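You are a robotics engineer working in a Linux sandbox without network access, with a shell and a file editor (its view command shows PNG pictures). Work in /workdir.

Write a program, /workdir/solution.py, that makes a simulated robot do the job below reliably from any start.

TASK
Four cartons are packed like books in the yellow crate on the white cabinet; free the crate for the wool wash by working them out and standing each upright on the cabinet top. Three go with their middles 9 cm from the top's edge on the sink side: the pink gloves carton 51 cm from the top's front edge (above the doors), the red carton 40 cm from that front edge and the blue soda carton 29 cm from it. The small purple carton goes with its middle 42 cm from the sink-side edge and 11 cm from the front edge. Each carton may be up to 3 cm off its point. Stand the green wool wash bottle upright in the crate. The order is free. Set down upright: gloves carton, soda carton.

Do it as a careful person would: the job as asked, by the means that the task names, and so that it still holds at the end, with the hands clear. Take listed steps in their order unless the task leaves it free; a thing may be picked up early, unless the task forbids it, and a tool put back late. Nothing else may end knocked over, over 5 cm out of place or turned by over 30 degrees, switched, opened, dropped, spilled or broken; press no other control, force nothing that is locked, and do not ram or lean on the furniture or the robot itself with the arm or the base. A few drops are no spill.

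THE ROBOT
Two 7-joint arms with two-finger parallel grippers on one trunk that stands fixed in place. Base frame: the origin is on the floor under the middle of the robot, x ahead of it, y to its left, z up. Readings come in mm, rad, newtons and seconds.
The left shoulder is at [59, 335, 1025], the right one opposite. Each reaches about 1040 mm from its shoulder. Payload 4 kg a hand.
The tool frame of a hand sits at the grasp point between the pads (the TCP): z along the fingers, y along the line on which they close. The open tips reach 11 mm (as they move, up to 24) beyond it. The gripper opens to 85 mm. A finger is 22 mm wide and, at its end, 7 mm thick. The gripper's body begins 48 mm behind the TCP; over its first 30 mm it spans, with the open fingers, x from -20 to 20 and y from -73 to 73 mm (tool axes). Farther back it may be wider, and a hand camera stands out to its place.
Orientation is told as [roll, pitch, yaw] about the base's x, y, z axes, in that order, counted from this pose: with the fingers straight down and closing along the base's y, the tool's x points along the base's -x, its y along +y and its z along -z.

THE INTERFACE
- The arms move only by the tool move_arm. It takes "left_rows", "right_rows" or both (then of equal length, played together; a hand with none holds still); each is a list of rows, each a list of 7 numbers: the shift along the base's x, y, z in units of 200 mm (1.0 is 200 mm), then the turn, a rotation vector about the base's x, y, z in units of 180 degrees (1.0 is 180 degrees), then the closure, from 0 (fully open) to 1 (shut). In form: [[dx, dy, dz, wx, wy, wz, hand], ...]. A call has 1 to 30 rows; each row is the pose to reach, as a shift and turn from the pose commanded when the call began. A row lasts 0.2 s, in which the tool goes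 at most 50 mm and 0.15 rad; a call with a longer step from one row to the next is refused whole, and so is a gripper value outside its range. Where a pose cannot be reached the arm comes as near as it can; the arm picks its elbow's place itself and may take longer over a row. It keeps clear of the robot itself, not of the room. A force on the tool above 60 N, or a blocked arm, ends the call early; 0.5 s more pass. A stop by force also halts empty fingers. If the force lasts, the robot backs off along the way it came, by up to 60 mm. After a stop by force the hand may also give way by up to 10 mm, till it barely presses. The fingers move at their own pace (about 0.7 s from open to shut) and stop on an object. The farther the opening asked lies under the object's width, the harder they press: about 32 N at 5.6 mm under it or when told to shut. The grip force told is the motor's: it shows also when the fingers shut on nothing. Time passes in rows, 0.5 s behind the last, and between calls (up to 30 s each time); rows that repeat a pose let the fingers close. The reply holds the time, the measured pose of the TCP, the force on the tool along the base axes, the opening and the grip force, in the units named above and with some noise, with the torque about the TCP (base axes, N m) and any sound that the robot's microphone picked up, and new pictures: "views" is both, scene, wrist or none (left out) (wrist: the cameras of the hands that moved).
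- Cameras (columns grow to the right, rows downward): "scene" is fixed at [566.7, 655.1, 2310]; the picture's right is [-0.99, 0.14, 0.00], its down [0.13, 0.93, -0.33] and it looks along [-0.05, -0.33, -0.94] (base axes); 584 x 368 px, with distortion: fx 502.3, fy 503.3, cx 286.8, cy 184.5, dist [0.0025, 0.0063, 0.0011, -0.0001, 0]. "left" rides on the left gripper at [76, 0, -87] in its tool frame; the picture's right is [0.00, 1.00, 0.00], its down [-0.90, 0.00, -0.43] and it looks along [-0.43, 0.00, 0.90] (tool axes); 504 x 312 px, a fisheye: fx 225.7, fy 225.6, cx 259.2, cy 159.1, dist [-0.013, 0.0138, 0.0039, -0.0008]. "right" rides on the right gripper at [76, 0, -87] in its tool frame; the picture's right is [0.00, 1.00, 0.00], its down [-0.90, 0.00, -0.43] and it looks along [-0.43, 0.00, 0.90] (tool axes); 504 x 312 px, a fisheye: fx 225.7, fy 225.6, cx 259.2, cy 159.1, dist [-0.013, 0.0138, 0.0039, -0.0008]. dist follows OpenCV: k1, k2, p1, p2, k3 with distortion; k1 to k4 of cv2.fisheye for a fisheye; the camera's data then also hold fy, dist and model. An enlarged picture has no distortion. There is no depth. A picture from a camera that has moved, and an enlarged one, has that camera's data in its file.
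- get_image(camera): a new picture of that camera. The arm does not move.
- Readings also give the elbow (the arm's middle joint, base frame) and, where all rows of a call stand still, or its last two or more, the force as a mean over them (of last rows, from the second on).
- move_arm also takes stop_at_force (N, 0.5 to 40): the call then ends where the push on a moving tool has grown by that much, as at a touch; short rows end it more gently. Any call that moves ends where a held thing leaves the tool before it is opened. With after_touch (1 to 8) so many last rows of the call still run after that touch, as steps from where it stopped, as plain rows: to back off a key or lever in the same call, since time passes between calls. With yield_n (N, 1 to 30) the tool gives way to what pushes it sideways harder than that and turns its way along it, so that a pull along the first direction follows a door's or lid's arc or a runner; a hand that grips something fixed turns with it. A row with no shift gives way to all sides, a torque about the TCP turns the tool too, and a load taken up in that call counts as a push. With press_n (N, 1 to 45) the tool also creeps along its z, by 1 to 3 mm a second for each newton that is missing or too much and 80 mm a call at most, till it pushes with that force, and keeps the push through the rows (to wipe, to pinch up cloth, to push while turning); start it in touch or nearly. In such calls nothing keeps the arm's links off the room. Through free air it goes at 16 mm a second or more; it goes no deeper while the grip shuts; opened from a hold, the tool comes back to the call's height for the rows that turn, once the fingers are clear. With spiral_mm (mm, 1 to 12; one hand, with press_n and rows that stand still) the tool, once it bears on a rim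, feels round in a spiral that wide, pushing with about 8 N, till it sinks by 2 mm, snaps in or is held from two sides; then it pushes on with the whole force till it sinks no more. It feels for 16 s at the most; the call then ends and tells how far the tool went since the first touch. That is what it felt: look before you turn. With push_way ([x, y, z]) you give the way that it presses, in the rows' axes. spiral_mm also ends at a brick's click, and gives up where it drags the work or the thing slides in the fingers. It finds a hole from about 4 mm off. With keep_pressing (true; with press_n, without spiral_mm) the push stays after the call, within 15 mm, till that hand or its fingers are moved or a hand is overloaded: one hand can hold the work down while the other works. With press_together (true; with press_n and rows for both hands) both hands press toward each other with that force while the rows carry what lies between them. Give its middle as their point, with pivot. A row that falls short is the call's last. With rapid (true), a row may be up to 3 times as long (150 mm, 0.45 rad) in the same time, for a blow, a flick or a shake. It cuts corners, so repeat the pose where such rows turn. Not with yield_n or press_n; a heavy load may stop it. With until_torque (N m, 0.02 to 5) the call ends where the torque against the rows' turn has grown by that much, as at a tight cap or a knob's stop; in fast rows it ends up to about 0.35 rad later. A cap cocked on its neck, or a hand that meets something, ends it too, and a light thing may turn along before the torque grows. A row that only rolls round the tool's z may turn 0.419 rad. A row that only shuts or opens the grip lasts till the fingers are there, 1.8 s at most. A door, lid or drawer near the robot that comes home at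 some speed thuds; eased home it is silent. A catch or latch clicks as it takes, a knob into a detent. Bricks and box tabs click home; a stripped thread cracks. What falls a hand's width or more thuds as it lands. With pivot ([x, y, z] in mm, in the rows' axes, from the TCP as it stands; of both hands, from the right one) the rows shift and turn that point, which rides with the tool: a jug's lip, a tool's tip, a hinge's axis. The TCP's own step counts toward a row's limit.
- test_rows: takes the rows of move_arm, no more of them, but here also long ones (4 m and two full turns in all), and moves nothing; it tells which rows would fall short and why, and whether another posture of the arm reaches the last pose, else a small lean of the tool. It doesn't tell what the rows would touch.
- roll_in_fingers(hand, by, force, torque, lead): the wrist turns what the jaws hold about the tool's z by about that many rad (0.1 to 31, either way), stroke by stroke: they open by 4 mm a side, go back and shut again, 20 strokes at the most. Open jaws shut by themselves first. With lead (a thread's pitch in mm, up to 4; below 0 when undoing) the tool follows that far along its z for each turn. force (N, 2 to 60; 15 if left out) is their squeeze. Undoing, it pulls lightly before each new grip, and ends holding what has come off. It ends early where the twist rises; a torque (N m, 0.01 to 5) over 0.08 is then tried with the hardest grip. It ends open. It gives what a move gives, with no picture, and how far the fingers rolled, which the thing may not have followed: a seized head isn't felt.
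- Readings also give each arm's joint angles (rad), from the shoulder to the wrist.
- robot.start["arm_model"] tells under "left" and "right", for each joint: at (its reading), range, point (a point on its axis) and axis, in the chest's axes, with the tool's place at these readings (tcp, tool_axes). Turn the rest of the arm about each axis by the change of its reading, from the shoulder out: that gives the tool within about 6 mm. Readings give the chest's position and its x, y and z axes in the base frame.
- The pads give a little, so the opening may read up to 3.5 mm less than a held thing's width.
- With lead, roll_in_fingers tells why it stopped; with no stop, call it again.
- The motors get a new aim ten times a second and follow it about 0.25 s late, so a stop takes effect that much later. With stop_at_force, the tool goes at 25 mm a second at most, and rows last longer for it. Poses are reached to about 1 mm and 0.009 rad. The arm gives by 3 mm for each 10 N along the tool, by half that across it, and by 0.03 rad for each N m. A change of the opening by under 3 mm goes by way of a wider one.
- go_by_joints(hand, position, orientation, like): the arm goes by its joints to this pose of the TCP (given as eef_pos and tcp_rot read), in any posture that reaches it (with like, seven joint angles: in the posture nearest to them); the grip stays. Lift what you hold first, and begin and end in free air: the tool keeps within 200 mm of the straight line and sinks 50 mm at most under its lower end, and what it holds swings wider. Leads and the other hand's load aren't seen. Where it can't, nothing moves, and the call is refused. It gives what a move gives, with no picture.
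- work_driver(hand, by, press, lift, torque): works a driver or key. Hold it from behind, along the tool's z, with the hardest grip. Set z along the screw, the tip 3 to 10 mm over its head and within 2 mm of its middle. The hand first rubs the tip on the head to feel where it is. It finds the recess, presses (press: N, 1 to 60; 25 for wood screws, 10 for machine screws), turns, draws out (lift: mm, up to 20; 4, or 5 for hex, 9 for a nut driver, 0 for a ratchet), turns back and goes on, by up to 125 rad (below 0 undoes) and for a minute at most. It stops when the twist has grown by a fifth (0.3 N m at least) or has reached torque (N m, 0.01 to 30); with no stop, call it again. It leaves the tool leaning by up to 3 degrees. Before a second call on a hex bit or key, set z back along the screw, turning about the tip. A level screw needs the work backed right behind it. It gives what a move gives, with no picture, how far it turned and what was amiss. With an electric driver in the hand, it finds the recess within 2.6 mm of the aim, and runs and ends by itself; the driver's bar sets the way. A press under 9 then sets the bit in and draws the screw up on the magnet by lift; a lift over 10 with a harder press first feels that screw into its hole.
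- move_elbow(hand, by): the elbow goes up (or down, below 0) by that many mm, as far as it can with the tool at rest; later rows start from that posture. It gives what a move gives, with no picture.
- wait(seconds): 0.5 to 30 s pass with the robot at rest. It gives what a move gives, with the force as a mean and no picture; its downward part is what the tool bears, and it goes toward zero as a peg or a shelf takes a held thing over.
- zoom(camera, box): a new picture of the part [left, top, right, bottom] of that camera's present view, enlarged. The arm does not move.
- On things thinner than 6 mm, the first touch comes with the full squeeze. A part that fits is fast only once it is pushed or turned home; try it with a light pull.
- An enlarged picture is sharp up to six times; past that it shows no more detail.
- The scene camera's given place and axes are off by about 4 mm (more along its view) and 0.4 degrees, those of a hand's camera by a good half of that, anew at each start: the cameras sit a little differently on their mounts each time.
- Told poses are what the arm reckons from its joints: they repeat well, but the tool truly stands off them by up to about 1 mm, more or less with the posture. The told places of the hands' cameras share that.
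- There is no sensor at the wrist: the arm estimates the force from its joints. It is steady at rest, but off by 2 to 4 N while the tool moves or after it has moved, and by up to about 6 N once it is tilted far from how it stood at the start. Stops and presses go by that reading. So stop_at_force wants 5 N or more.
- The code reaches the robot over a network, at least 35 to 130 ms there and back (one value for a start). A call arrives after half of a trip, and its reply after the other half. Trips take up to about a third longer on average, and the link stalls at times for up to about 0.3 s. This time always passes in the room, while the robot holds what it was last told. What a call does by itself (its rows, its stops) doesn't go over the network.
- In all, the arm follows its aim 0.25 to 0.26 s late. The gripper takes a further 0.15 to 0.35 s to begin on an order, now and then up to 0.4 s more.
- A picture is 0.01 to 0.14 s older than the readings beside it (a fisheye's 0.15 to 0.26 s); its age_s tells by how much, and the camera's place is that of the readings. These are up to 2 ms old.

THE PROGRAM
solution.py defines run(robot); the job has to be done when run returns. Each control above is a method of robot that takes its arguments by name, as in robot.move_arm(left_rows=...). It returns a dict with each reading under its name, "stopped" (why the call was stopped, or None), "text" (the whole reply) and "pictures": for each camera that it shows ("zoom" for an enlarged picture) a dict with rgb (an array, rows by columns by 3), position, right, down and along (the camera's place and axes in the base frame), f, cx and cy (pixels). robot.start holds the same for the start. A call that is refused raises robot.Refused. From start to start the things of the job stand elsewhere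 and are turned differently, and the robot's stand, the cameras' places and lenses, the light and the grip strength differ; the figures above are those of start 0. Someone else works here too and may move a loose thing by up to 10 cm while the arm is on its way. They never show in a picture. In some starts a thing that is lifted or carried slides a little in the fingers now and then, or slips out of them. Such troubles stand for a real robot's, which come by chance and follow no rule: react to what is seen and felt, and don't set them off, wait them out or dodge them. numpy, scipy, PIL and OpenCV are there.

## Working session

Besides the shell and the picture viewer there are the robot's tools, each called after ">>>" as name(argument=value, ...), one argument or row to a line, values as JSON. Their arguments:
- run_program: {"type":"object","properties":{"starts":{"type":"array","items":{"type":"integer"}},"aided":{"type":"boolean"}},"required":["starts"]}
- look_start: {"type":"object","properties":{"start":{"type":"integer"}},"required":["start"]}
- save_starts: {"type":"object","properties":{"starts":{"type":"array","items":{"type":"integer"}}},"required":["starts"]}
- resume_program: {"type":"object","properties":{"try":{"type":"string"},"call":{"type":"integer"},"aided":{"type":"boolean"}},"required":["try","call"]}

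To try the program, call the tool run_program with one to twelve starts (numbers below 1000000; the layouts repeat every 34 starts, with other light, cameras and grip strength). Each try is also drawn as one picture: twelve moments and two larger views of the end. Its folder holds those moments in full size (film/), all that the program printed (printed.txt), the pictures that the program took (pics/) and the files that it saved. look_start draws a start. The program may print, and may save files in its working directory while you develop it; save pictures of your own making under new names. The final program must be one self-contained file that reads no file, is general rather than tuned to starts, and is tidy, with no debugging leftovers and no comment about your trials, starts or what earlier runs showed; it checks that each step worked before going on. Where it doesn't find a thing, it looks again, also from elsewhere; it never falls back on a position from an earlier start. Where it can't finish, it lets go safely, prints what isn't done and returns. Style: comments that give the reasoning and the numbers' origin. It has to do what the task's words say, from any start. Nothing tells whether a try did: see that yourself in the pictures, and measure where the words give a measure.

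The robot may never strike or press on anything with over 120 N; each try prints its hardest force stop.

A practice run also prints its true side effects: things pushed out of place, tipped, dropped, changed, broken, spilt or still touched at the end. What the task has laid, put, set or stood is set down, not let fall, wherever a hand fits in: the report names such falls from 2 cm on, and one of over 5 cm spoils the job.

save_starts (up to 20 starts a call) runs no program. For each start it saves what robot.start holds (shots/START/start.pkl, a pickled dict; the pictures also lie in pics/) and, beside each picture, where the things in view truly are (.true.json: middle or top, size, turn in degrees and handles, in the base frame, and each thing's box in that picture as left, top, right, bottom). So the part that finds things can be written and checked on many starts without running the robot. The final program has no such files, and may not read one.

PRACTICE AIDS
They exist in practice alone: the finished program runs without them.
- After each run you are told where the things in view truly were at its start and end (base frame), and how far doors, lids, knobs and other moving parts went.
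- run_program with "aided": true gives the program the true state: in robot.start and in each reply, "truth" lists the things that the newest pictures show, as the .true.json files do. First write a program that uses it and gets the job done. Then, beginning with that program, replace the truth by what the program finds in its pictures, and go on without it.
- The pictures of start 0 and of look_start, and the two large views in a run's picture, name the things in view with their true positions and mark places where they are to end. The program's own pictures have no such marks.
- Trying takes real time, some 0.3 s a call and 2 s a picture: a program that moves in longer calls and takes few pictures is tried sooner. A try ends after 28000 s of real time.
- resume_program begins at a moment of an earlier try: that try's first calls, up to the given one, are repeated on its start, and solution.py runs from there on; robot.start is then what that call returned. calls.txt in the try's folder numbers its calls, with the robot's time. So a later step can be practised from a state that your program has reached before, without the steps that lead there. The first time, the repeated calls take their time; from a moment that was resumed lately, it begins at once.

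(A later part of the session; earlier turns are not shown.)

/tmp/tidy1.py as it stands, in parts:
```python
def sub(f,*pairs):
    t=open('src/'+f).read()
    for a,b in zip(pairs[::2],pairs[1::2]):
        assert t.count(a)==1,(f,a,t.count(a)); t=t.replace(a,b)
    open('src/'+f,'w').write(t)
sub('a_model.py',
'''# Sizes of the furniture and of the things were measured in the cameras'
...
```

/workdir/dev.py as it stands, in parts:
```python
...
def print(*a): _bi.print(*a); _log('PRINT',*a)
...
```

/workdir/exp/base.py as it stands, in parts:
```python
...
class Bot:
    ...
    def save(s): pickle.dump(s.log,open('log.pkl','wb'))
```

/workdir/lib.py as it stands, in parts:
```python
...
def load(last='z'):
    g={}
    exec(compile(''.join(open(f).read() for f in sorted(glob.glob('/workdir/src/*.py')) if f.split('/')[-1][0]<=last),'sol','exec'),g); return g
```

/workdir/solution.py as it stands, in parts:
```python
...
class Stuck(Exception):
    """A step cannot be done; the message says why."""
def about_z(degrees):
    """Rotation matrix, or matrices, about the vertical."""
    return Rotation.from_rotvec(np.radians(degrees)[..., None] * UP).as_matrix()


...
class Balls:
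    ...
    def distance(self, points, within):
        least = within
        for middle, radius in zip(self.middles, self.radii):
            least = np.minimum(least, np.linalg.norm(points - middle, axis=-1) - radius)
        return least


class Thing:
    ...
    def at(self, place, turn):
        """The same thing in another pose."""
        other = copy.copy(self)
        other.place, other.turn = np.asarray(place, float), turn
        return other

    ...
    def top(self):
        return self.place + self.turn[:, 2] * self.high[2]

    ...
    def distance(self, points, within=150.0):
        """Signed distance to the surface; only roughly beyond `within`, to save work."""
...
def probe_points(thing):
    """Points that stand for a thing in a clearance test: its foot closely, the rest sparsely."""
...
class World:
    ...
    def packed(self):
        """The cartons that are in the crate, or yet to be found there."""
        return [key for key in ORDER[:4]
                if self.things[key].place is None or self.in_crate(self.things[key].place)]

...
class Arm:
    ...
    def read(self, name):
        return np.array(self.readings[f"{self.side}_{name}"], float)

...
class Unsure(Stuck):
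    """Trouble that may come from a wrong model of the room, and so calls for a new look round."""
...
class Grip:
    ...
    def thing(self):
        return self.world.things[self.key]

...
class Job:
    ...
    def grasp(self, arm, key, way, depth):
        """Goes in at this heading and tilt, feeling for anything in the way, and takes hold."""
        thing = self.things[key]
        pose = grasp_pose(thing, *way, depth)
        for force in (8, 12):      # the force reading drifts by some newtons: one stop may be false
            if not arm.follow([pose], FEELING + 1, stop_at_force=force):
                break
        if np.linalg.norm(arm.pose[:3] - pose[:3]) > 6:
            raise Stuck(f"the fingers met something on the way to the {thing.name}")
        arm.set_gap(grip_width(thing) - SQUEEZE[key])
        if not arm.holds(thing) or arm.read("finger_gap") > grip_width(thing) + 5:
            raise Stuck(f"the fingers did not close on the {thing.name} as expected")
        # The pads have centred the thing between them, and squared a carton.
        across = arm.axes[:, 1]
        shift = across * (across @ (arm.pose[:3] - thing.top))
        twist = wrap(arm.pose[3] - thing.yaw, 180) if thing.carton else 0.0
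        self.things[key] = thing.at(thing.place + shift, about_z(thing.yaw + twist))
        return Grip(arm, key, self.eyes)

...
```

```bash
cd /workdir && python3 t_slides.py '015*' '016*' '018*' | sed 's/cap\[[^]]*\] g[0-9.]* f[0-9]*//g; s/  */ /g' | cut -c1-260
```

```text
015_start137 
015_start139 
015_start140 red [ 2 -25](z+39 t1) | red [ 1 -18](z+40 t1) | red [ 0 -3](z+56 t0) | 
015_start142 | blue LOST(z+154) | 
015_start144 pink [ 3 -23](z+40 t3) | red [ 1 -4](z+116 t1) | 
015_start148 pink LOST(z+52) | blue [ 1 -5](z+100 t0) | blue [-1 -5](z+56 t0) | blue [ 0 -5](z+33 t0) | 
015_start150 pink [ 1 -6](z+51 t1) | red [ -2 -19](z+40 t2) | red [ 0 -5](z+56 t0) | 
015_start151 pink [ 1 -16](z+40 t0) | red [ 0 -3](z+58 t1) | red [ 0 -5](z+25 t1) | purple [ 0 -6](z+54 t0) | purple [-1 -3](z+4 t0) | 
015_start153 
015_start155 pink [ 1 -6](z+52 t1) | blue [ 0 -4](z+89 t0) | blue [ 0 -5](z+26 t0) | red [ 0 -6](z+69 t1) | purple [ 0 -5](z+55 t0) | 
015_start158 
015_start159 pink [ 0 -5](z+53 t1) | blue [ 0 -7](z+7 t1) | | bottle LOST(z+40) | 
016_start175 
016_start177 
016_start186 
016_start188 pink [ 2 -13](z+50 t2) | pink LOST(z+47) | blue [ 0 -3](z+3 t0) | red [ 0 -3](z+48 t1) | purple [ 0 -3](z+55 t0) | | bottle LOST(z+85) | 
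016_start190 pink [ 2 -7](z+48 t1) | blue [ 0 -3](z+103 t0) | | bottle LOST(z+39) | 
016_start194 
016_start196 
016_start197 pink [ -1 -10](z+47 t0) | 
016_start198 
016_start200 red [ 2 -5](z+56 t1) | purple [ 2 -27](z+40 t3) | 
016_start201 
016_start203 
018_start204 pink [ 3 -22](z+40 t0) | pink LOST(z+44) | 
018_start206 
018_start209 pink [ 2 -7](z+52 t1) | red [ 0 -6](z+181 t0) | purple LOST(z+69) | 
018_start210 | 
018_start214 
018_start217 pink [ 1 -4](z+80 t1) | 
018_start218 
018_start225 pink LOST(z+53) | pink [ 2 -7](z+53 t2) | blue [ 0 -30](z+39 t1) | blue [ 1 -6](z+109 t1) | red [ 1 -5](z+55 t1) | 
018_start229 pink LOST(z+63) | blue [ 0 -3](z+117 t1) | red [ 2 -25](z+39 t3) | red [ 1 -7](z+201 t2) | purple [ 1 -11](z+55 t2) | 
018_start233 
```

```bash
cd /workdir && for s in 0 2 21 11; do echo == $s; tail -7 runs/019_start$s/log.txt | sed 's/ q \[[^]]*\]//; s/  */ /g' | cut -c1-150; done; ls runs/019_start0/pics | tail -4
```

```text
== 0
137.8 #89 r 3 [ 426 221 1090] 54/15 F [-1 1 1] g 60.5 0.1 
139.7 #90 r 6 [ 426 222 1034] 54/15 F [1 2 1] g 60.5 0.0 
141.1 #91 r 1 [ 426 222 1035] 54/15 F [1 2 1] g 39.2 16.6 
142.8 #92 r 5 [ 425 221 1099] 55/15 F [ 1 4 -2] g 39.2 17.1 
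145.2 #93 r 9 [ 425 220 1099] 55/15 F [-1 3 0] g 36.0 0.0 
146.7 #94 r 1 [ 425 220 1099] 55/15 F [-1 3 0] g 59.9 0.1 
147.9 #95 r 3 [ 425 221 1114] 55/15 F [ 0 2 -1] g 59.9 0.1 
== 2
195.2 #133 r 3 [ 406 236 1089] 53/15 F [0 1 1] g 60.0 0.1 
197.1 #134 r 6 [ 406 236 1035] 53/15 F [-2 1 0] g 60.0 0.1 
198.3 #135 r 1 [ 406 236 1035] 53/15 F [-2 1 1] g 39.6 7.7 
200.9 #136 r 10 [ 486 177 1101] 55/15 F [-2 4 1] g 39.6 7.8 
203.7 #137 r 9 [ 428 220 1100] 55/15 F [0 0 2] g 36.0 0.1 
204.9 #138 r 1 [ 428 219 1100] 55/15 F [ 0 -1 3] g 60.0 0.0 
206.1 #139 r 3 [ 428 220 1115] 55/15 F [0 1 1] g 60.0 0.1 
== 21
 96.6 #62 r 3 [ 450 135 1089] 53/10 F [-1 0 1] g 60.0 0.1 
 98.4 #63 r 6 [ 449 134 1034] 53/10 F [0 0 0] g 60.0 0.1 
 99.8 #64 r 1 [ 449 135 1034] 53/10 F [1 0 1] g 39.6 9.8 
101.9 #65 r 7 [ 487 105 1098] 53/10 F [1 0 1] g 39.6 9.4 
104.3 #66 r 9 [ 429 148 1099] 53/10 F [ 0 -1 1] g 34.8 0.2 
105.7 #67 r 1 [ 429 148 1099] 53/10 F [ 0 -1 0] g 60.0 0.0 
106.9 #68 r 3 [ 428 149 1114] 53/10 F [1 0 1] g 60.0 0.0 
== 11
155.5 #106 r 3 [ 480 148 1089] 48/10 F [1 1 2] g 60.0 0.0 
157.2 #107 r 6 [ 480 149 1034] 48/10 F [0 0 2] g 60.0 0.0 
158.4 #108 r 1 [ 480 149 1034] 48/10 F [1 1 2] g 39.5 11.4 
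160.5 #109 r 8 [ 530 105 1100] 49/10 F [0 0 1] g 39.5 11.7 
162.9 #110 r 9 [ 477 153 1099] 49/10 F [0 1 2] g 35.0 0.1 
164.2 #111 r 1 [ 477 153 1099] 49/10 F [0 1 1] g 60.0 0.0 
165.4 #112 r 3 [ 477 153 1115] 49/10 F [0 1 3] g 60.0 0.1 
114_right.json
114_right.png
115_scene.json
115_scene.png
```

```bash
cd /workdir && python3 - <<'E'
from PIL import Image
import glob
ims=[]
for s in (0,2,21):
    f=sorted(glob.glob(f'runs/019_start{s}/pics/*_right.png'))[-1]; ims.append(Image.open(f).convert('RGB'))
W=Image.new('RGB',(504*3,312))
for i,im in enumerate(ims): W.paste(im,(504*i,0))
W.save('/tmp/m.png')
E
```

```text
(no output)
```

View /tmp/m.png

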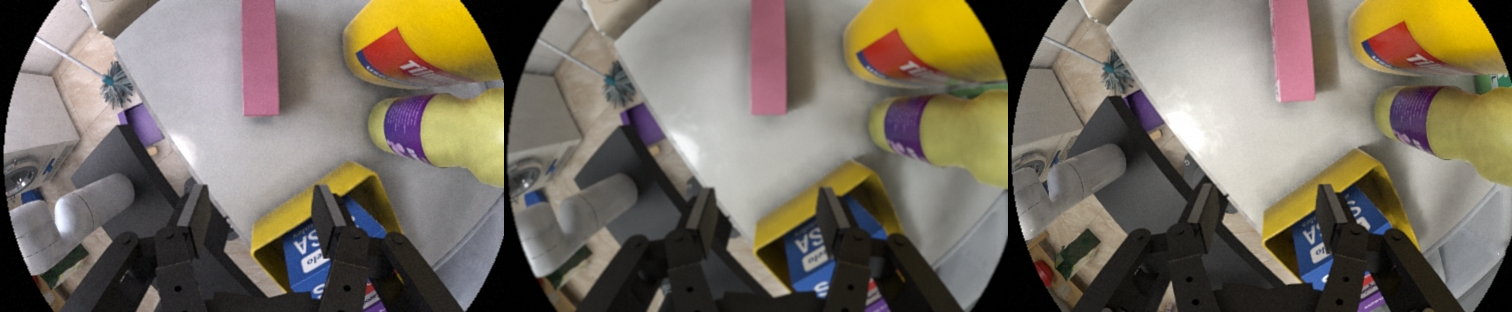

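```bash
cd /workdir && python3 - <<'E'
exec(open('/tmp/tidy1.py').read().split("sub('a_model")[0])
sub('h_job', '''            raise Stuck(f"the fingers did not close on the {thing.name} as expected")''',
 '''            raise Unsure(f"the fingers did not close on the {thing.name} as expected")''')
E
cat > exp/mover.py <<'E'

# shifts the BELIEF by 60..100 mm just before an approach: the same as the thing having been moved
_ap=Job.approach; _M={}
def _approach(self,key,aim):
    W=self.world
    if not _M:
        _M['rng']=rng=np.random.default_rng(int(W.things['crate'].place[0]*1000)); _M['when']=rng.choice(['bottle','bottle','pink','blue','red','purple']); _M['n']=0
    rng=_M['rng']
    if key==_M['when'] and not _M['n']:
        k='bottle' if key=='bottle' else 'crate'; th=W.things[k]; inner=W.packed() if k=='crate' else []
        for _ in range(300):
            d=rng.uniform(70,100)*about_z(rng.uniform(0,360))[:,0]; R=about_z(rng.uniform(-10,10)); new=th.at(th.place+d,R@th.turn); pts=probe_points(new)
            loc=(pts-W.top.place)@W.top.turn
            if loc[:,0].min()<0 or loc[:,0].max()>600 or loc[:,1].min()<0: continue
            if min(o.distance(pts+[0,0,10]).min() for n,o in W.things.items() if n!=k and n not in inner)<3: continue
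            W.things[k]=new
            for n in inner: c=W.things[n]; W.things[n]=c.at(new.place+R@(c.place-th.place),R@c.turn)
            print('belief of',k,'shifted by',d.round(),'before',key); _M['n']=1; break
    return _ap(self,key,aim)
Job.approach=_approach
E
cat src/*.py dev.py exp/mover.py > solution.py; python3 -m py_compile solution.py
```

```text
Traceback (most recent call last):
  File "<stdin>", line 2, in <module>
  File "<string>", line 2, in sub
FileNotFoundError: [Errno 2] No such file or directory: 'src/h_job'
```

```bash
cd /workdir && cat > /tmp/sub.py <<'E'
def sub(name,*pairs):
    p='/workdir/src/'+name+'.py'; s=open(p).read()
    for a,b in zip(pairs[::2],pairs[1::2]):
        assert s.count(a)==1,(s.count(a),a)
        s=s.replace(a,b)
    open(p,'w').write(s)
E
python3 - <<'E'
exec(open('/tmp/sub.py').read())
sub('h_job', '''            raise Stuck(f"the fingers did not close on the {thing.name} as expected")''',
 '''            raise Unsure(f"the fingers did not close on the {thing.name} as expected")''')
E
cat src/*.py dev.py exp/mover.py > solution.py; python3 -m py_compile solution.py; grep -c "raise Unsure" solution.py
```

```text
3
```

>>> run_program(
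  starts=[2,7,9,10,11,16,21,28,32,33,43,47],
  aided=true,
)

```text
start 2: the program ran to its end; ended at 328 s after 204 calls; force stops 0; side effects: none; picture: runs/020_start2/film.png
truly, at the start (base frame, mm): gloves box middle [440.0, -12.0, 964.0], turned 0.0 degrees; white cabinet top top [620.0, 150.0, 870.0], turned -90.0 degrees; colour catcher box middle [440.0, 32.0, 949.0], turned 0.0 degrees; washing soda box middle [440.0, 84.0, 959.0], turned 0.0 degrees; moth sachet box middle [440.0, -56.0, 944.0], turned 0.0 degrees; wool wash bottle middle [797.0, 51.0, 993.0], turned 75.0 degrees; can crate middle [440.0, -1.0, 915.0], turned -90.0 degrees; ammonia bottle cap middle [632.0, 134.0, 1179.0], turned -49.0 degrees; ammonia bottle middle [632.0, 134.0, 1028.0], turned -49.0 degrees; bleach jug cap middle [707.0, 233.0, 1227.0], turned -35.0 degrees; bleach jug middle [708.0, 232.0, 1053.0], turned -35.0 degrees; wool wash bottle cap middle [798.0, 56.0, 1128.0], turned 75.0 degrees
truly, at the end (base frame, mm): gloves box middle [828.0, -157.0, 960.0], turned 13.0 degrees; white cabinet top top [620.0, 150.0, 870.0], turned -90.0 degrees; colour catcher box middle [725.0, -156.0, 945.0], turned 65.0 degrees; washing soda box middle [608.0, -158.0, 955.0], turned 68.0 degrees; moth sachet box middle [428.0, 179.0, 940.0], turned -4.0 degrees; wool wash bottle middle [439.0, 0.0, 997.0], turned 77.0 degrees; ammonia bottle cap middle [632.0, 134.0, 1179.0], turned -49.0 degrees; bleach jug cap middle [707.0, 233.0, 1227.0], turned -35.0 degrees; wool wash bottle cap middle [440.0, 4.0, 1132.0], turned 77.0 degrees
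truly, parts that move: gas cock turns from 90 (shut) to 0 (open) degrees: -0 at the start, -0 to -0 on the way, -0 at the end; hot tap turns from 0 (shut) to 120 (open) degrees: 0 at the start, 0 to 0 on the way, 0 at the end; washer wall switch turns from -7 (shut) to 7 (open) degrees: 7 at the start, 7 to 7 on the way, 7 at the end; cold tap turns from 0 (shut) to 120 (open) degrees: 0 at the start, 0 to 0 on the way, 0 at the end
Trouble: the pink gloves carton has slid in the fingers.
belief of bottle shifted by [-25. -96.   0.] before bottle
Trouble: the wool wash bottle slipped out of the fingers.
Done: the cartons stand at their points and the wool wash in the crate.

start 7: the program ran to its end; ended at 292 s after 171 calls; force stops 0; side effects: none; picture: runs/020_start7/film.png
truly, at the start (base frame, mm): gloves box middle [457.0, -41.0, 964.0], turned 0.0 degrees; white cabinet top top [670.0, 200.0, 870.0], turned -90.0 degrees; colour catcher box middle [457.0, 3.0, 949.0], turned 0.0 degrees; washing soda box middle [457.0, 55.0, 959.0], turned 0.0 degrees; moth sachet box middle [457.0, -85.0, 944.0], turned 0.0 degrees; wool wash bottle middle [946.0, 109.0, 993.0], turned -141.0 degrees; ammonia bottle cap middle [649.0, 105.0, 1179.0], turned -49.0 degrees; ammonia bottle middle [649.0, 105.0, 1028.0], turned -49.0 degrees; can crate middle [457.0, -30.0, 915.0], turned -90.0 degrees; bleach jug middle [725.0, 203.0, 1053.0], turned -35.0 degrees; bleach jug cap middle [724.0, 204.0, 1227.0], turned -35.0 degrees
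truly, at the end (base frame, mm): gloves box middle [878.0, -108.0, 960.0], turned 15.0 degrees; colour catcher box middle [777.0, -107.0, 945.0], turned 68.0 degrees; washing soda box middle [660.0, -106.0, 955.0], turned 61.0 degrees; moth sachet box middle [480.0, 225.0, 940.0], turned 53.0 degrees; wool wash bottle middle [460.0, -35.0, 997.0], turned 175.0 degrees; can crate top [457.0, -30.0, 874.0], turned -90.0 degrees; wool wash bottle cap middle [455.0, -35.0, 1132.0], turned 175.0 degrees
truly, parts that move: hot tap turns from 0 (shut) to 120 (open) degrees: 0 at the start, 0 to 0 on the way, 0 at the end; gas cock turns from 90 (shut) to 0 (open) degrees: -0 at the start, -0 to -0 on the way, -0 at the end; washer wall switch turns from -7 (shut) to 7 (open) degrees: 7 at the start, 7 to 7 on the way, 7 at the end; cold tap turns from 0 (shut) to 120 (open) degrees: 0 at the start, 0 to 0 on the way, 0 at the end
belief of crate shifted by [31. 83.  0.] before pink
Trouble: the pink gloves carton is not seen standing near its last place.
Done: the cartons stand at their points and the wool wash in the crate.

start 9: the program ran to its end; ended at 300 s after 186 calls; force stops 0; side effects: none; picture: runs/020_start9/film.png
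truly, at the start (base frame, mm): gloves box middle [440.0, -36.0, 964.0], turned 0.0 degrees; white cabinet top top [620.0, 150.0, 870.0], turned -90.0 degrees; colour catcher box middle [440.0, 8.0, 949.0], turned 0.0 degrees; washing soda box middle [440.0, 60.0, 959.0], turned 0.0 degrees; moth sachet box middle [440.0, -80.0, 944.0], turned 0.0 degrees; wool wash bottle middle [754.0, -38.0, 993.0], turned 5.0 degrees; ammonia bottle cap middle [632.0, 110.0, 1179.0], turned -49.0 degrees; ammonia bottle middle [632.0, 110.0, 1028.0], turned -49.0 degrees; can crate middle [440.0, -25.0, 915.0], turned -90.0 degrees; bleach jug middle [708.0, 208.0, 1053.0], turned -35.0 degrees; bleach jug cap middle [707.0, 209.0, 1227.0], turned -35.0 degrees; wool wash bottle cap middle [759.0, -38.0, 1128.0], turned 5.0 degrees
truly, at the end (base frame, mm): gloves box middle [826.0, -157.0, 960.0], turned 13.0 degrees; white cabinet top top [620.0, 150.0, 870.0], turned -90.0 degrees; colour catcher box middle [719.0, -163.0, 945.0], turned 66.0 degrees; washing soda box middle [609.0, -155.0, 955.0], turned 69.0 degrees; moth sachet box middle [427.0, 174.0, 940.0], turned 24.0 degrees; wool wash bottle middle [436.0, -21.0, 997.0], turned 18.0 degrees; bleach jug cap middle [707.0, 209.0, 1227.0], turned -35.0 degrees; ammonia bottle cap middle [632.0, 110.0, 1179.0], turned -49.0 degrees; wool wash bottle cap middle [440.0, -19.0, 1132.0], turned 18.0 degrees
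truly, parts that move: gas cock turns from 90 (shut) to 0 (open) degrees: -0 at the start, -0 to -0 on the way, -0 at the end; hot tap turns from 0 (shut) to 120 (open) degrees: 0 at the start, 0 to 0 on the way, 0 at the end; washer wall switch turns from -7 (shut) to 7 (open) degrees: 7 at the start, 7 to 7 on the way, 7 at the end
Trouble: the pink gloves carton slipped out of the fingers.
belief of bottle shifted by [-36.  91.   0.] before bottle
Done: the cartons stand at their points and the wool wash in the crate.

start 10: the program ran to its end; ended at 272 s after 172 calls; force stops 0; side effects: none; picture: runs/020_start10/film.png
truly, at the start (base frame, mm): gloves box middle [540.0, 3.0, 964.0], turned 0.0 degrees; white cabinet top top [720.0, 200.0, 870.0], turned -90.0 degrees; colour catcher box middle [540.0, 47.0, 949.0], turned 0.0 degrees; washing soda box middle [573.0, 108.0, 959.0], turned 0.0 degrees; moth sachet box middle [540.0, -41.0, 944.0], turned 0.0 degrees; wool wash bottle middle [949.0, 93.0, 993.0], turned 4.0 degrees; can crate middle [540.0, 14.0, 915.0], turned -90.0 degrees; ammonia bottle cap middle [732.0, 149.0, 1179.0], turned -49.0 degrees; ammonia bottle middle [732.0, 149.0, 1028.0], turned -49.0 degrees; bleach jug middle [808.0, 247.0, 1053.0], turned -35.0 degrees; bleach jug cap middle [807.0, 248.0, 1227.0], turned -35.0 degrees
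truly, at the end (base frame, mm): gloves box middle [928.0, -113.0, 960.0], turned 14.0 degrees; white cabinet top top [720.0, 200.0, 870.0], turned -90.0 degrees; colour catcher box middle [826.0, -108.0, 945.0], turned 56.0 degrees; washing soda box middle [709.0, -109.0, 955.0], turned 69.0 degrees; moth sachet box middle [530.0, 222.0, 940.0], turned 50.0 degrees; wool wash bottle middle [547.0, 13.0, 997.0], turned -38.0 degrees; can crate top [540.0, 14.0, 874.0], turned -90.0 degrees
truly, parts that move: gas cock turns from 90 (shut) to 0 (open) degrees: -0 at the start, -0 to -0 on the way, -0 at the end; hot tap turns from 0 (shut) to 120 (open) degrees: 0 at the start, 0 to 0 on the way, 0 at the end; washer wall switch turns from -7 (shut) to 7 (open) degrees: 7 at the start, 7 to 7 on the way, 7 at the end; cold tap turns from 0 (shut) to 120 (open) degrees: 0 at the start, 0 to 0 on the way, 0 at the end
belief of crate shifted by [17. 83.  0.] before purple
Done: the cartons stand at their points and the wool wash in the crate.

start 11: the program ran to its end; ended at 259 s after 159 calls; force stops 0; side effects: none; picture: runs/020_start11/film.png
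truly, at the start (base frame, mm): gloves box middle [490.0, -84.0, 964.0], turned 0.0 degrees; white cabinet top top [670.0, 100.0, 870.0], turned -90.0 degrees; colour catcher box middle [490.0, -40.0, 949.0], turned 0.0 degrees; washing soda box middle [512.0, 23.0, 959.0], turned 0.0 degrees; moth sachet box middle [490.0, -128.0, 944.0], turned 0.0 degrees; wool wash bottle middle [947.0, 62.0, 993.0], turned -88.0 degrees; ammonia bottle cap middle [682.0, 62.0, 1179.0], turned -49.0 degrees; can crate middle [490.0, -73.0, 915.0], turned -90.0 degrees; ammonia bottle middle [682.0, 62.0, 1028.0], turned -49.0 degrees; bleach jug cap middle [757.0, 161.0, 1227.0], turned -35.0 degrees; bleach jug middle [758.0, 160.0, 1053.0], turned -35.0 degrees
truly, at the end (base frame, mm): gloves box middle [875.0, -208.0, 960.0], turned 9.0 degrees; white cabinet top top [670.0, 100.0, 870.0], turned -90.0 degrees; colour catcher box middle [767.0, -215.0, 945.0], turned 70.0 degrees; washing soda box middle [656.0, -205.0, 955.0], turned 63.0 degrees; moth sachet box middle [477.0, 124.0, 940.0], turned 28.0 degrees; wool wash bottle middle [503.0, -71.0, 997.0], turned -108.0 degrees
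truly, parts that move: hot tap turns from 0 (shut) to 120 (open) degrees: 0 at the start, 0 to 0 on the way, 0 at the end; gas cock turns from 90 (shut) to 0 (open) degrees: -0 at the start, -0 to -0 on the way, -0 at the end; washer wall switch turns from -7 (shut) to 7 (open) degrees: 7 at the start, 7 to 7 on the way, 7 at the end; cold tap turns from 0 (shut) to 120 (open) degrees: 0 at the start, 0 to 0 on the way, 0 at the end
belief of bottle shifted by [-71. -52.   0.] before bottle
Done: the cartons stand at their points and the wool wash in the crate.

start 16: the program ran to its end; ended at 291 s after 185 calls; force stops 0; side effects: none; picture: runs/020_start16/film.png
truly, at the start (base frame, mm): gloves box middle [452.0, -91.0, 964.0], turned 0.0 degrees; white cabinet top top [670.0, 150.0, 870.0], turned -90.0 degrees; colour catcher box middle [452.0, -47.0, 949.0], turned 0.0 degrees; washing soda box middle [452.0, 5.0, 959.0], turned 0.0 degrees; moth sachet box middle [452.0, -135.0, 944.0], turned 0.0 degrees; wool wash bottle middle [910.0, 95.0, 993.0], turned 126.0 degrees; can crate middle [452.0, -80.0, 915.0], turned -90.0 degrees; ammonia bottle cap middle [644.0, 55.0, 1179.0], turned -49.0 degrees; ammonia bottle middle [644.0, 55.0, 1028.0], turned -49.0 degrees; bleach jug cap middle [719.0, 154.0, 1227.0], turned -35.0 degrees; bleach jug middle [720.0, 153.0, 1053.0], turned -35.0 degrees
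truly, at the end (base frame, mm): gloves box middle [881.0, -157.0, 960.0], turned 12.0 degrees; colour catcher box middle [781.0, -158.0, 945.0], turned 64.0 degrees; washing soda box middle [663.0, -159.0, 955.0], turned 66.0 degrees; moth sachet box middle [481.0, 171.0, 940.0], turned 50.0 degrees; wool wash bottle middle [464.0, -77.0, 997.0], turned 148.0 degrees; can crate top [452.0, -80.0, 874.0], turned -90.0 degrees; wool wash bottle cap middle [460.0, -74.0, 1132.0], turned 148.0 degrees
truly, parts that move: hot tap turns from 0 (shut) to 120 (open) degrees: 0 at the start, 0 to 0 on the way, 0 at the end; gas cock turns from 90 (shut) to 0 (open) degrees: -0 at the start, -0 to -0 on the way, -0 at the end; washer wall switch turns from -7 (shut) to 7 (open) degrees: 7 at the start, 7 to 7 on the way, 7 at the end; cold tap turns from 0 (shut) to 120 (open) degrees: 0 at the start, 0 to 0 on the way, 0 at the end
belief of crate shifted by [53. 55.  0.] before pink
Trouble: the purple carton has slid in the fingers.
Done: the cartons stand at their points and the wool wash in the crate.

start 21: the program ran to its end; ended at 289 s after 164 calls; force stops 0; side effects: none; picture: runs/020_start21/film.png
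truly, at the start (base frame, mm): gloves box middle [440.0, -91.0, 964.0], turned 0.0 degrees; white cabinet top top [620.0, 100.0, 870.0], turned -90.0 degrees; colour catcher box middle [440.0, -47.0, 949.0], turned 0.0 degrees; washing soda box middle [440.0, 5.0, 959.0], turned 0.0 degrees; moth sachet box middle [440.0, -135.0, 944.0], turned 0.0 degrees; wool wash bottle middle [896.0, -13.0, 993.0], turned 69.0 degrees; ammonia bottle cap middle [632.0, 55.0, 1179.0], turned -49.0 degrees; ammonia bottle middle [632.0, 55.0, 1028.0], turned -49.0 degrees; can crate middle [440.0, -80.0, 915.0], turned -90.0 degrees; bleach jug cap middle [707.0, 154.0, 1227.0], turned -35.0 degrees; bleach jug middle [708.0, 153.0, 1053.0], turned -35.0 degrees
truly, at the end (base frame, mm): gloves box middle [826.0, -210.0, 960.0], turned 9.0 degrees; white cabinet top top [620.0, 100.0, 870.0], turned -90.0 degrees; colour catcher box middle [717.0, -216.0, 945.0], turned 71.0 degrees; washing soda box middle [608.0, -208.0, 955.0], turned 63.0 degrees; moth sachet box middle [429.0, 121.0, 940.0], turned 32.0 degrees; wool wash bottle middle [437.0, -86.0, 997.0], turned 39.0 degrees; can crate top [440.0, -80.0, 874.0], turned -90.0 degrees; bleach jug cap middle [707.0, 154.0, 1227.0], turned -35.0 degrees; ammonia bottle cap middle [632.0, 55.0, 1179.0], turned -49.0 degrees
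truly, parts that move: hot tap turns from 0 (shut) to 120 (open) degrees: 0 at the start, 0 to 0 on the way, 0 at the end; gas cock turns from 90 (shut) to 0 (open) degrees: -0 at the start, -0 to -0 on the way, -0 at the end; washer wall switch turns from -7 (shut) to 7 (open) degrees: 7 at the start, 7 to 7 on the way, 7 at the end; cold tap turns from 0 (shut) to 120 (open) degrees: 0 at the start, 0 to 0 on the way, 0 at the end
belief of crate shifted by [-13.  95.   0.] before purple
Done: the cartons stand at their points and the wool wash in the crate.

start 28: the program ran to its end; ended at 304 s after 189 calls; force stops 0; side effects: none; picture: runs/020_start28/film.png
truly, at the start (base frame, mm): gloves box middle [440.0, -5.0, 964.0], turned 0.0 degrees; white cabinet top top [620.0, 150.0, 870.0], turned -90.0 degrees; colour catcher box middle [440.0, 39.0, 949.0], turned 0.0 degrees; washing soda box middle [440.0, 91.0, 959.0], turned 0.0 degrees; moth sachet box middle [440.0, -49.0, 944.0], turned 0.0 degrees; wool wash bottle middle [696.0, -33.0, 993.0], turned -6.0 degrees; ammonia bottle cap middle [632.0, 141.0, 1179.0], turned -49.0 degrees; can crate middle [440.0, 6.0, 915.0], turned -90.0 degrees; ammonia bottle middle [632.0, 141.0, 1028.0], turned -49.0 degrees; bleach jug cap middle [707.0, 240.0, 1227.0], turned -35.0 degrees; wool wash bottle cap middle [701.0, -33.0, 1128.0], turned -6.0 degrees; bleach jug middle [708.0, 239.0, 1053.0], turned -35.0 degrees
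truly, at the end (base frame, mm): gloves box middle [830.0, -155.0, 960.0], turned 13.0 degrees; white cabinet top top [620.0, 150.0, 870.0], turned -90.0 degrees; colour catcher box middle [727.0, -155.0, 945.0], turned 66.0 degrees; washing soda box middle [609.0, -155.0, 955.0], turned 68.0 degrees; moth sachet box middle [429.0, 182.0, 940.0], turned -3.0 degrees; wool wash bottle middle [440.0, 10.0, 997.0], turned 14.0 degrees; can crate top [441.0, 7.0, 874.0], turned -90.0 degrees; ammonia bottle cap middle [632.0, 141.0, 1179.0], turned -49.0 degrees; bleach jug cap middle [707.0, 240.0, 1227.0], turned -35.0 degrees; wool wash bottle cap middle [445.0, 11.0, 1132.0], turned 14.0 degrees
truly, parts that move: hot tap turns from 0 (shut) to 120 (open) degrees: 0 at the start, 0 to 0 on the way, 0 at the end; gas cock turns from 90 (shut) to 0 (open) degrees: -0 at the start, -0 to -0 on the way, -0 at the end; washer wall switch turns from -7 (shut) to 7 (open) degrees: 7 at the start, 7 to 7 on the way, 7 at the end; cold tap turns from 0 (shut) to 120 (open) degrees: 0 at the start, 0 to 0 on the way, 0 at the end
Trouble: the blue soda carton has slid in the fingers.
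belief of crate shifted by [15. 98.  0.] before red
Done: the cartons stand at their points and the wool wash in the crate.

start 32: the program ran to its end; ended at 314 s after 200 calls; force stops 0; side effects: none; picture: runs/020_start32/film.png
truly, at the start (base frame, mm): gloves box middle [440.0, 233.0, 964.0], turned 0.0 degrees; white cabinet top top [620.0, 450.0, 870.0], turned -90.0 degrees; colour catcher box middle [440.0, 277.0, 949.0], turned 0.0 degrees; washing soda box middle [440.0, 329.0, 959.0], turned 0.0 degrees; moth sachet box middle [440.0, 189.0, 944.0], turned 0.0 degrees; wool wash bottle middle [883.0, 462.0, 993.0], turned -73.0 degrees; ammonia bottle cap middle [632.0, 379.0, 1179.0], turned -49.0 degrees; ammonia bottle middle [632.0, 379.0, 1028.0], turned -49.0 degrees; can crate middle [440.0, 244.0, 915.0], turned -90.0 degrees; bleach jug cap middle [707.0, 478.0, 1227.0], turned -35.0 degrees; bleach jug middle [708.0, 477.0, 1053.0], turned -35.0 degrees
truly, at the end (base frame, mm): gloves box middle [829.0, 146.0, 960.0], turned -14.0 degrees; white cabinet top top [620.0, 450.0, 870.0], turned -90.0 degrees; colour catcher box middle [727.0, 147.0, 945.0], turned -66.0 degrees; washing soda box middle [618.0, 147.0, 955.0], turned -70.0 degrees; moth sachet box middle [427.0, 473.0, 940.0], turned 21.0 degrees; wool wash bottle middle [444.0, 248.0, 997.0], turned -117.0 degrees; ammonia bottle cap middle [632.0, 379.0, 1179.0], turned -49.0 degrees; wool wash bottle cap middle [442.0, 244.0, 1132.0], turned -117.0 degrees; bleach jug cap middle [707.0, 478.0, 1227.0], turned -35.0 degrees
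truly, parts that move: gas cock turns from 90 (shut) to 0 (open) degrees: -0 at the start, -0 to -0 on the way, -0 at the end; hot tap turns from 0 (shut) to 120 (open) degrees: 0 at the start, 0 to 0 on the way, 0 at the end; washer wall switch turns from -7 (shut) to 7 (open) degrees: 7 at the start, 7 to 7 on the way, 7 at the end; cold tap turns from 0 (shut) to 120 (open) degrees: 0 at the start, 0 to 0 on the way, 0 at the end
belief of crate shifted by [49. 83.  0.] before red
Trouble: the red carton is not seen standing near its last place.
Trouble: the purple carton has slid in the fingers.
Done: the cartons stand at their points and the wool wash in the crate.

start 33: the program ran to its end; ended at 284 s after 181 calls; force stops 0; side effects: none; picture: runs/020_start33/film.png
truly, at the start (base frame, mm): gloves box middle [440.0, -152.0, 964.0], turned 0.0 degrees; white cabinet top top [620.0, 50.0, 870.0], turned -90.0 degrees; colour catcher box middle [440.0, -108.0, 949.0], turned 0.0 degrees; washing soda box middle [440.0, -56.0, 959.0], turned 0.0 degrees; moth sachet box middle [440.0, -196.0, 944.0], turned 0.0 degrees; wool wash bottle middle [896.0, 2.0, 993.0], turned 88.0 degrees; ammonia bottle cap middle [632.0, -6.0, 1179.0], turned -49.0 degrees; ammonia bottle middle [632.0, -6.0, 1028.0], turned -49.0 degrees; bleach jug cap middle [707.0, 93.0, 1227.0], turned -35.0 degrees; bleach jug middle [708.0, 92.0, 1053.0], turned -35.0 degrees; can crate middle [440.0, -141.0, 915.0], turned -90.0 degrees; wool wash bottle cap middle [896.0, 7.0, 1128.0], turned 88.0 degrees
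truly, at the end (base frame, mm): gloves box middle [828.0, -258.0, 960.0], turned 5.0 degrees; white cabinet top top [620.0, 50.0, 870.0], turned -90.0 degrees; colour catcher box middle [719.0, -264.0, 945.0], turned 66.0 degrees; washing soda box middle [609.0, -259.0, 955.0], turned 67.0 degrees; moth sachet box middle [427.0, 71.0, 940.0], turned 48.0 degrees; wool wash bottle middle [439.0, -149.0, 997.0], turned 57.0 degrees; can crate top [440.0, -141.0, 874.0], turned -90.0 degrees; wool wash bottle cap middle [441.0, -146.0, 1132.0], turned 57.0 degrees
truly, parts that move: hot tap turns from 0 (shut) to 120 (open) degrees: 0 at the start, 0 to 0 on the way, 0 at the end; gas cock turns from 90 (shut) to 0 (open) degrees: -0 at the start, -0 to -0 on the way, -0 at the end; washer wall switch turns from -7 (shut) to 7 (open) degrees: 7 at the start, 7 to 7 on the way, 7 at the end; cold tap turns from 0 (shut) to 120 (open) degrees: 0 at the start, 0 to 0 on the way, 0 at the end
belief of crate shifted by [32. 93.  0.] before blue
Trouble: the fingers met something on the way to the blue soda carton.
Done: the cartons stand at their points and the wool wash in the crate.

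start 43: the program ran to its end; ended at 268 s after 163 calls; force stops 0; side effects: none; picture: runs/020_start43/film.png
truly, at the start (base frame, mm): gloves box middle [440.0, -36.0, 964.0], turned 0.0 degrees; white cabinet top top [620.0, 150.0, 870.0], turned -90.0 degrees; colour catcher box middle [440.0, 8.0, 949.0], turned 0.0 degrees; washing soda box middle [440.0, 60.0, 959.0], turned 0.0 degrees; moth sachet box middle [440.0, -80.0, 944.0], turned 0.0 degrees; wool wash bottle middle [754.0, -38.0, 993.0], turned 5.0 degrees; ammonia bottle cap middle [632.0, 110.0, 1179.0], turned -49.0 degrees; ammonia bottle middle [632.0, 110.0, 1028.0], turned -49.0 degrees; can crate middle [440.0, -25.0, 915.0], turned -90.0 degrees; bleach jug cap middle [707.0, 209.0, 1227.0], turned -35.0 degrees; bleach jug middle [708.0, 208.0, 1053.0], turned -35.0 degrees; wool wash bottle cap middle [759.0, -38.0, 1128.0], turned 5.0 degrees
truly, at the end (base frame, mm): gloves box middle [826.0, -158.0, 960.0], turned 13.0 degrees; white cabinet top top [620.0, 150.0, 870.0], turned -90.0 degrees; colour catcher box middle [725.0, -157.0, 945.0], turned 66.0 degrees; washing soda box middle [608.0, -158.0, 955.0], turned 68.0 degrees; moth sachet box middle [425.0, 170.0, 940.0], turned 24.0 degrees; wool wash bottle middle [439.0, -21.0, 997.0], turned 18.0 degrees; bleach jug cap middle [707.0, 209.0, 1227.0], turned -35.0 degrees; ammonia bottle cap middle [632.0, 110.0, 1179.0], turned -49.0 degrees; wool wash bottle cap middle [444.0, -20.0, 1132.0], turned 18.0 degrees
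truly, parts that move: hot tap turns from 0 (shut) to 120 (open) degrees: 0 at the start, 0 to 0 on the way, 0 at the end; gas cock turns from 90 (shut) to 0 (open) degrees: -0 at the start, -0 to -0 on the way, -0 at the end; washer wall switch turns from -7 (shut) to 7 (open) degrees: 7 at the start, 7 to 7 on the way, 7 at the end; cold tap turns from 0 (shut) to 120 (open) degrees: 0 at the start, 0 to 0 on the way, 0 at the end
belief of crate shifted by [-3. 71.  0.] before pink
Done: the cartons stand at their points and the wool wash in the crate.

start 47: the program ran to its end; ended at 285 s after 180 calls; force stops 0; side effects: none; picture: runs/020_start47/film.png
truly, at the start (base frame, mm): gloves box middle [440.0, -33.0, 964.0], turned 0.0 degrees; white cabinet top top [620.0, 150.0, 870.0], turned -90.0 degrees; colour catcher box middle [440.0, 11.0, 949.0], turned 0.0 degrees; washing soda box middle [445.0, 71.0, 959.0], turned 0.0 degrees; moth sachet box middle [440.0, -77.0, 944.0], turned 0.0 degrees; wool wash bottle middle [681.0, -19.0, 993.0], turned -175.0 degrees; ammonia bottle cap middle [632.0, 113.0, 1179.0], turned -49.0 degrees; can crate middle [440.0, -22.0, 915.0], turned -90.0 degrees; wool wash bottle cap middle [676.0, -20.0, 1128.0], turned -175.0 degrees; ammonia bottle middle [632.0, 113.0, 1028.0], turned -49.0 degrees; bleach jug cap middle [707.0, 212.0, 1227.0], turned -35.0 degrees; bleach jug middle [708.0, 211.0, 1053.0], turned -35.0 degrees
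truly, at the end (base frame, mm): gloves box middle [826.0, -162.0, 960.0], turned 13.0 degrees; white cabinet top top [620.0, 150.0, 870.0], turned -90.0 degrees; colour catcher box middle [722.0, -160.0, 945.0], turned 65.0 degrees; washing soda box middle [605.0, -162.0, 955.0], turned 67.0 degrees; moth sachet box middle [425.0, 169.0, 940.0], turned -15.0 degrees; wool wash bottle middle [447.0, -19.0, 997.0], turned -165.0 degrees; ammonia bottle cap middle [632.0, 113.0, 1179.0], turned -49.0 degrees; bleach jug cap middle [707.0, 212.0, 1227.0], turned -35.0 degrees; wool wash bottle cap middle [442.0, -20.0, 1132.0], turned -165.0 degrees
truly, parts that move: gas cock turns from 90 (shut) to 0 (open) degrees: -0 at the start, -0 to -0 on the way, -0 at the end; hot tap turns from 0 (shut) to 120 (open) degrees: 0 at the start, 0 to 0 on the way, 0 at the end; washer wall switch turns from -7 (shut) to 7 (open) degrees: 7 at the start, 7 to 7 on the way, 7 at the end; cold tap turns from 0 (shut) to 120 (open) degrees: 0 at the start, 0 to 0 on the way, 0 at the end
belief of crate shifted by [-12.  76.   0.] before red
Trouble: the purple carton has slid in the fingers.
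Done: the cartons stand at their points and the wool wash in the crate.
```

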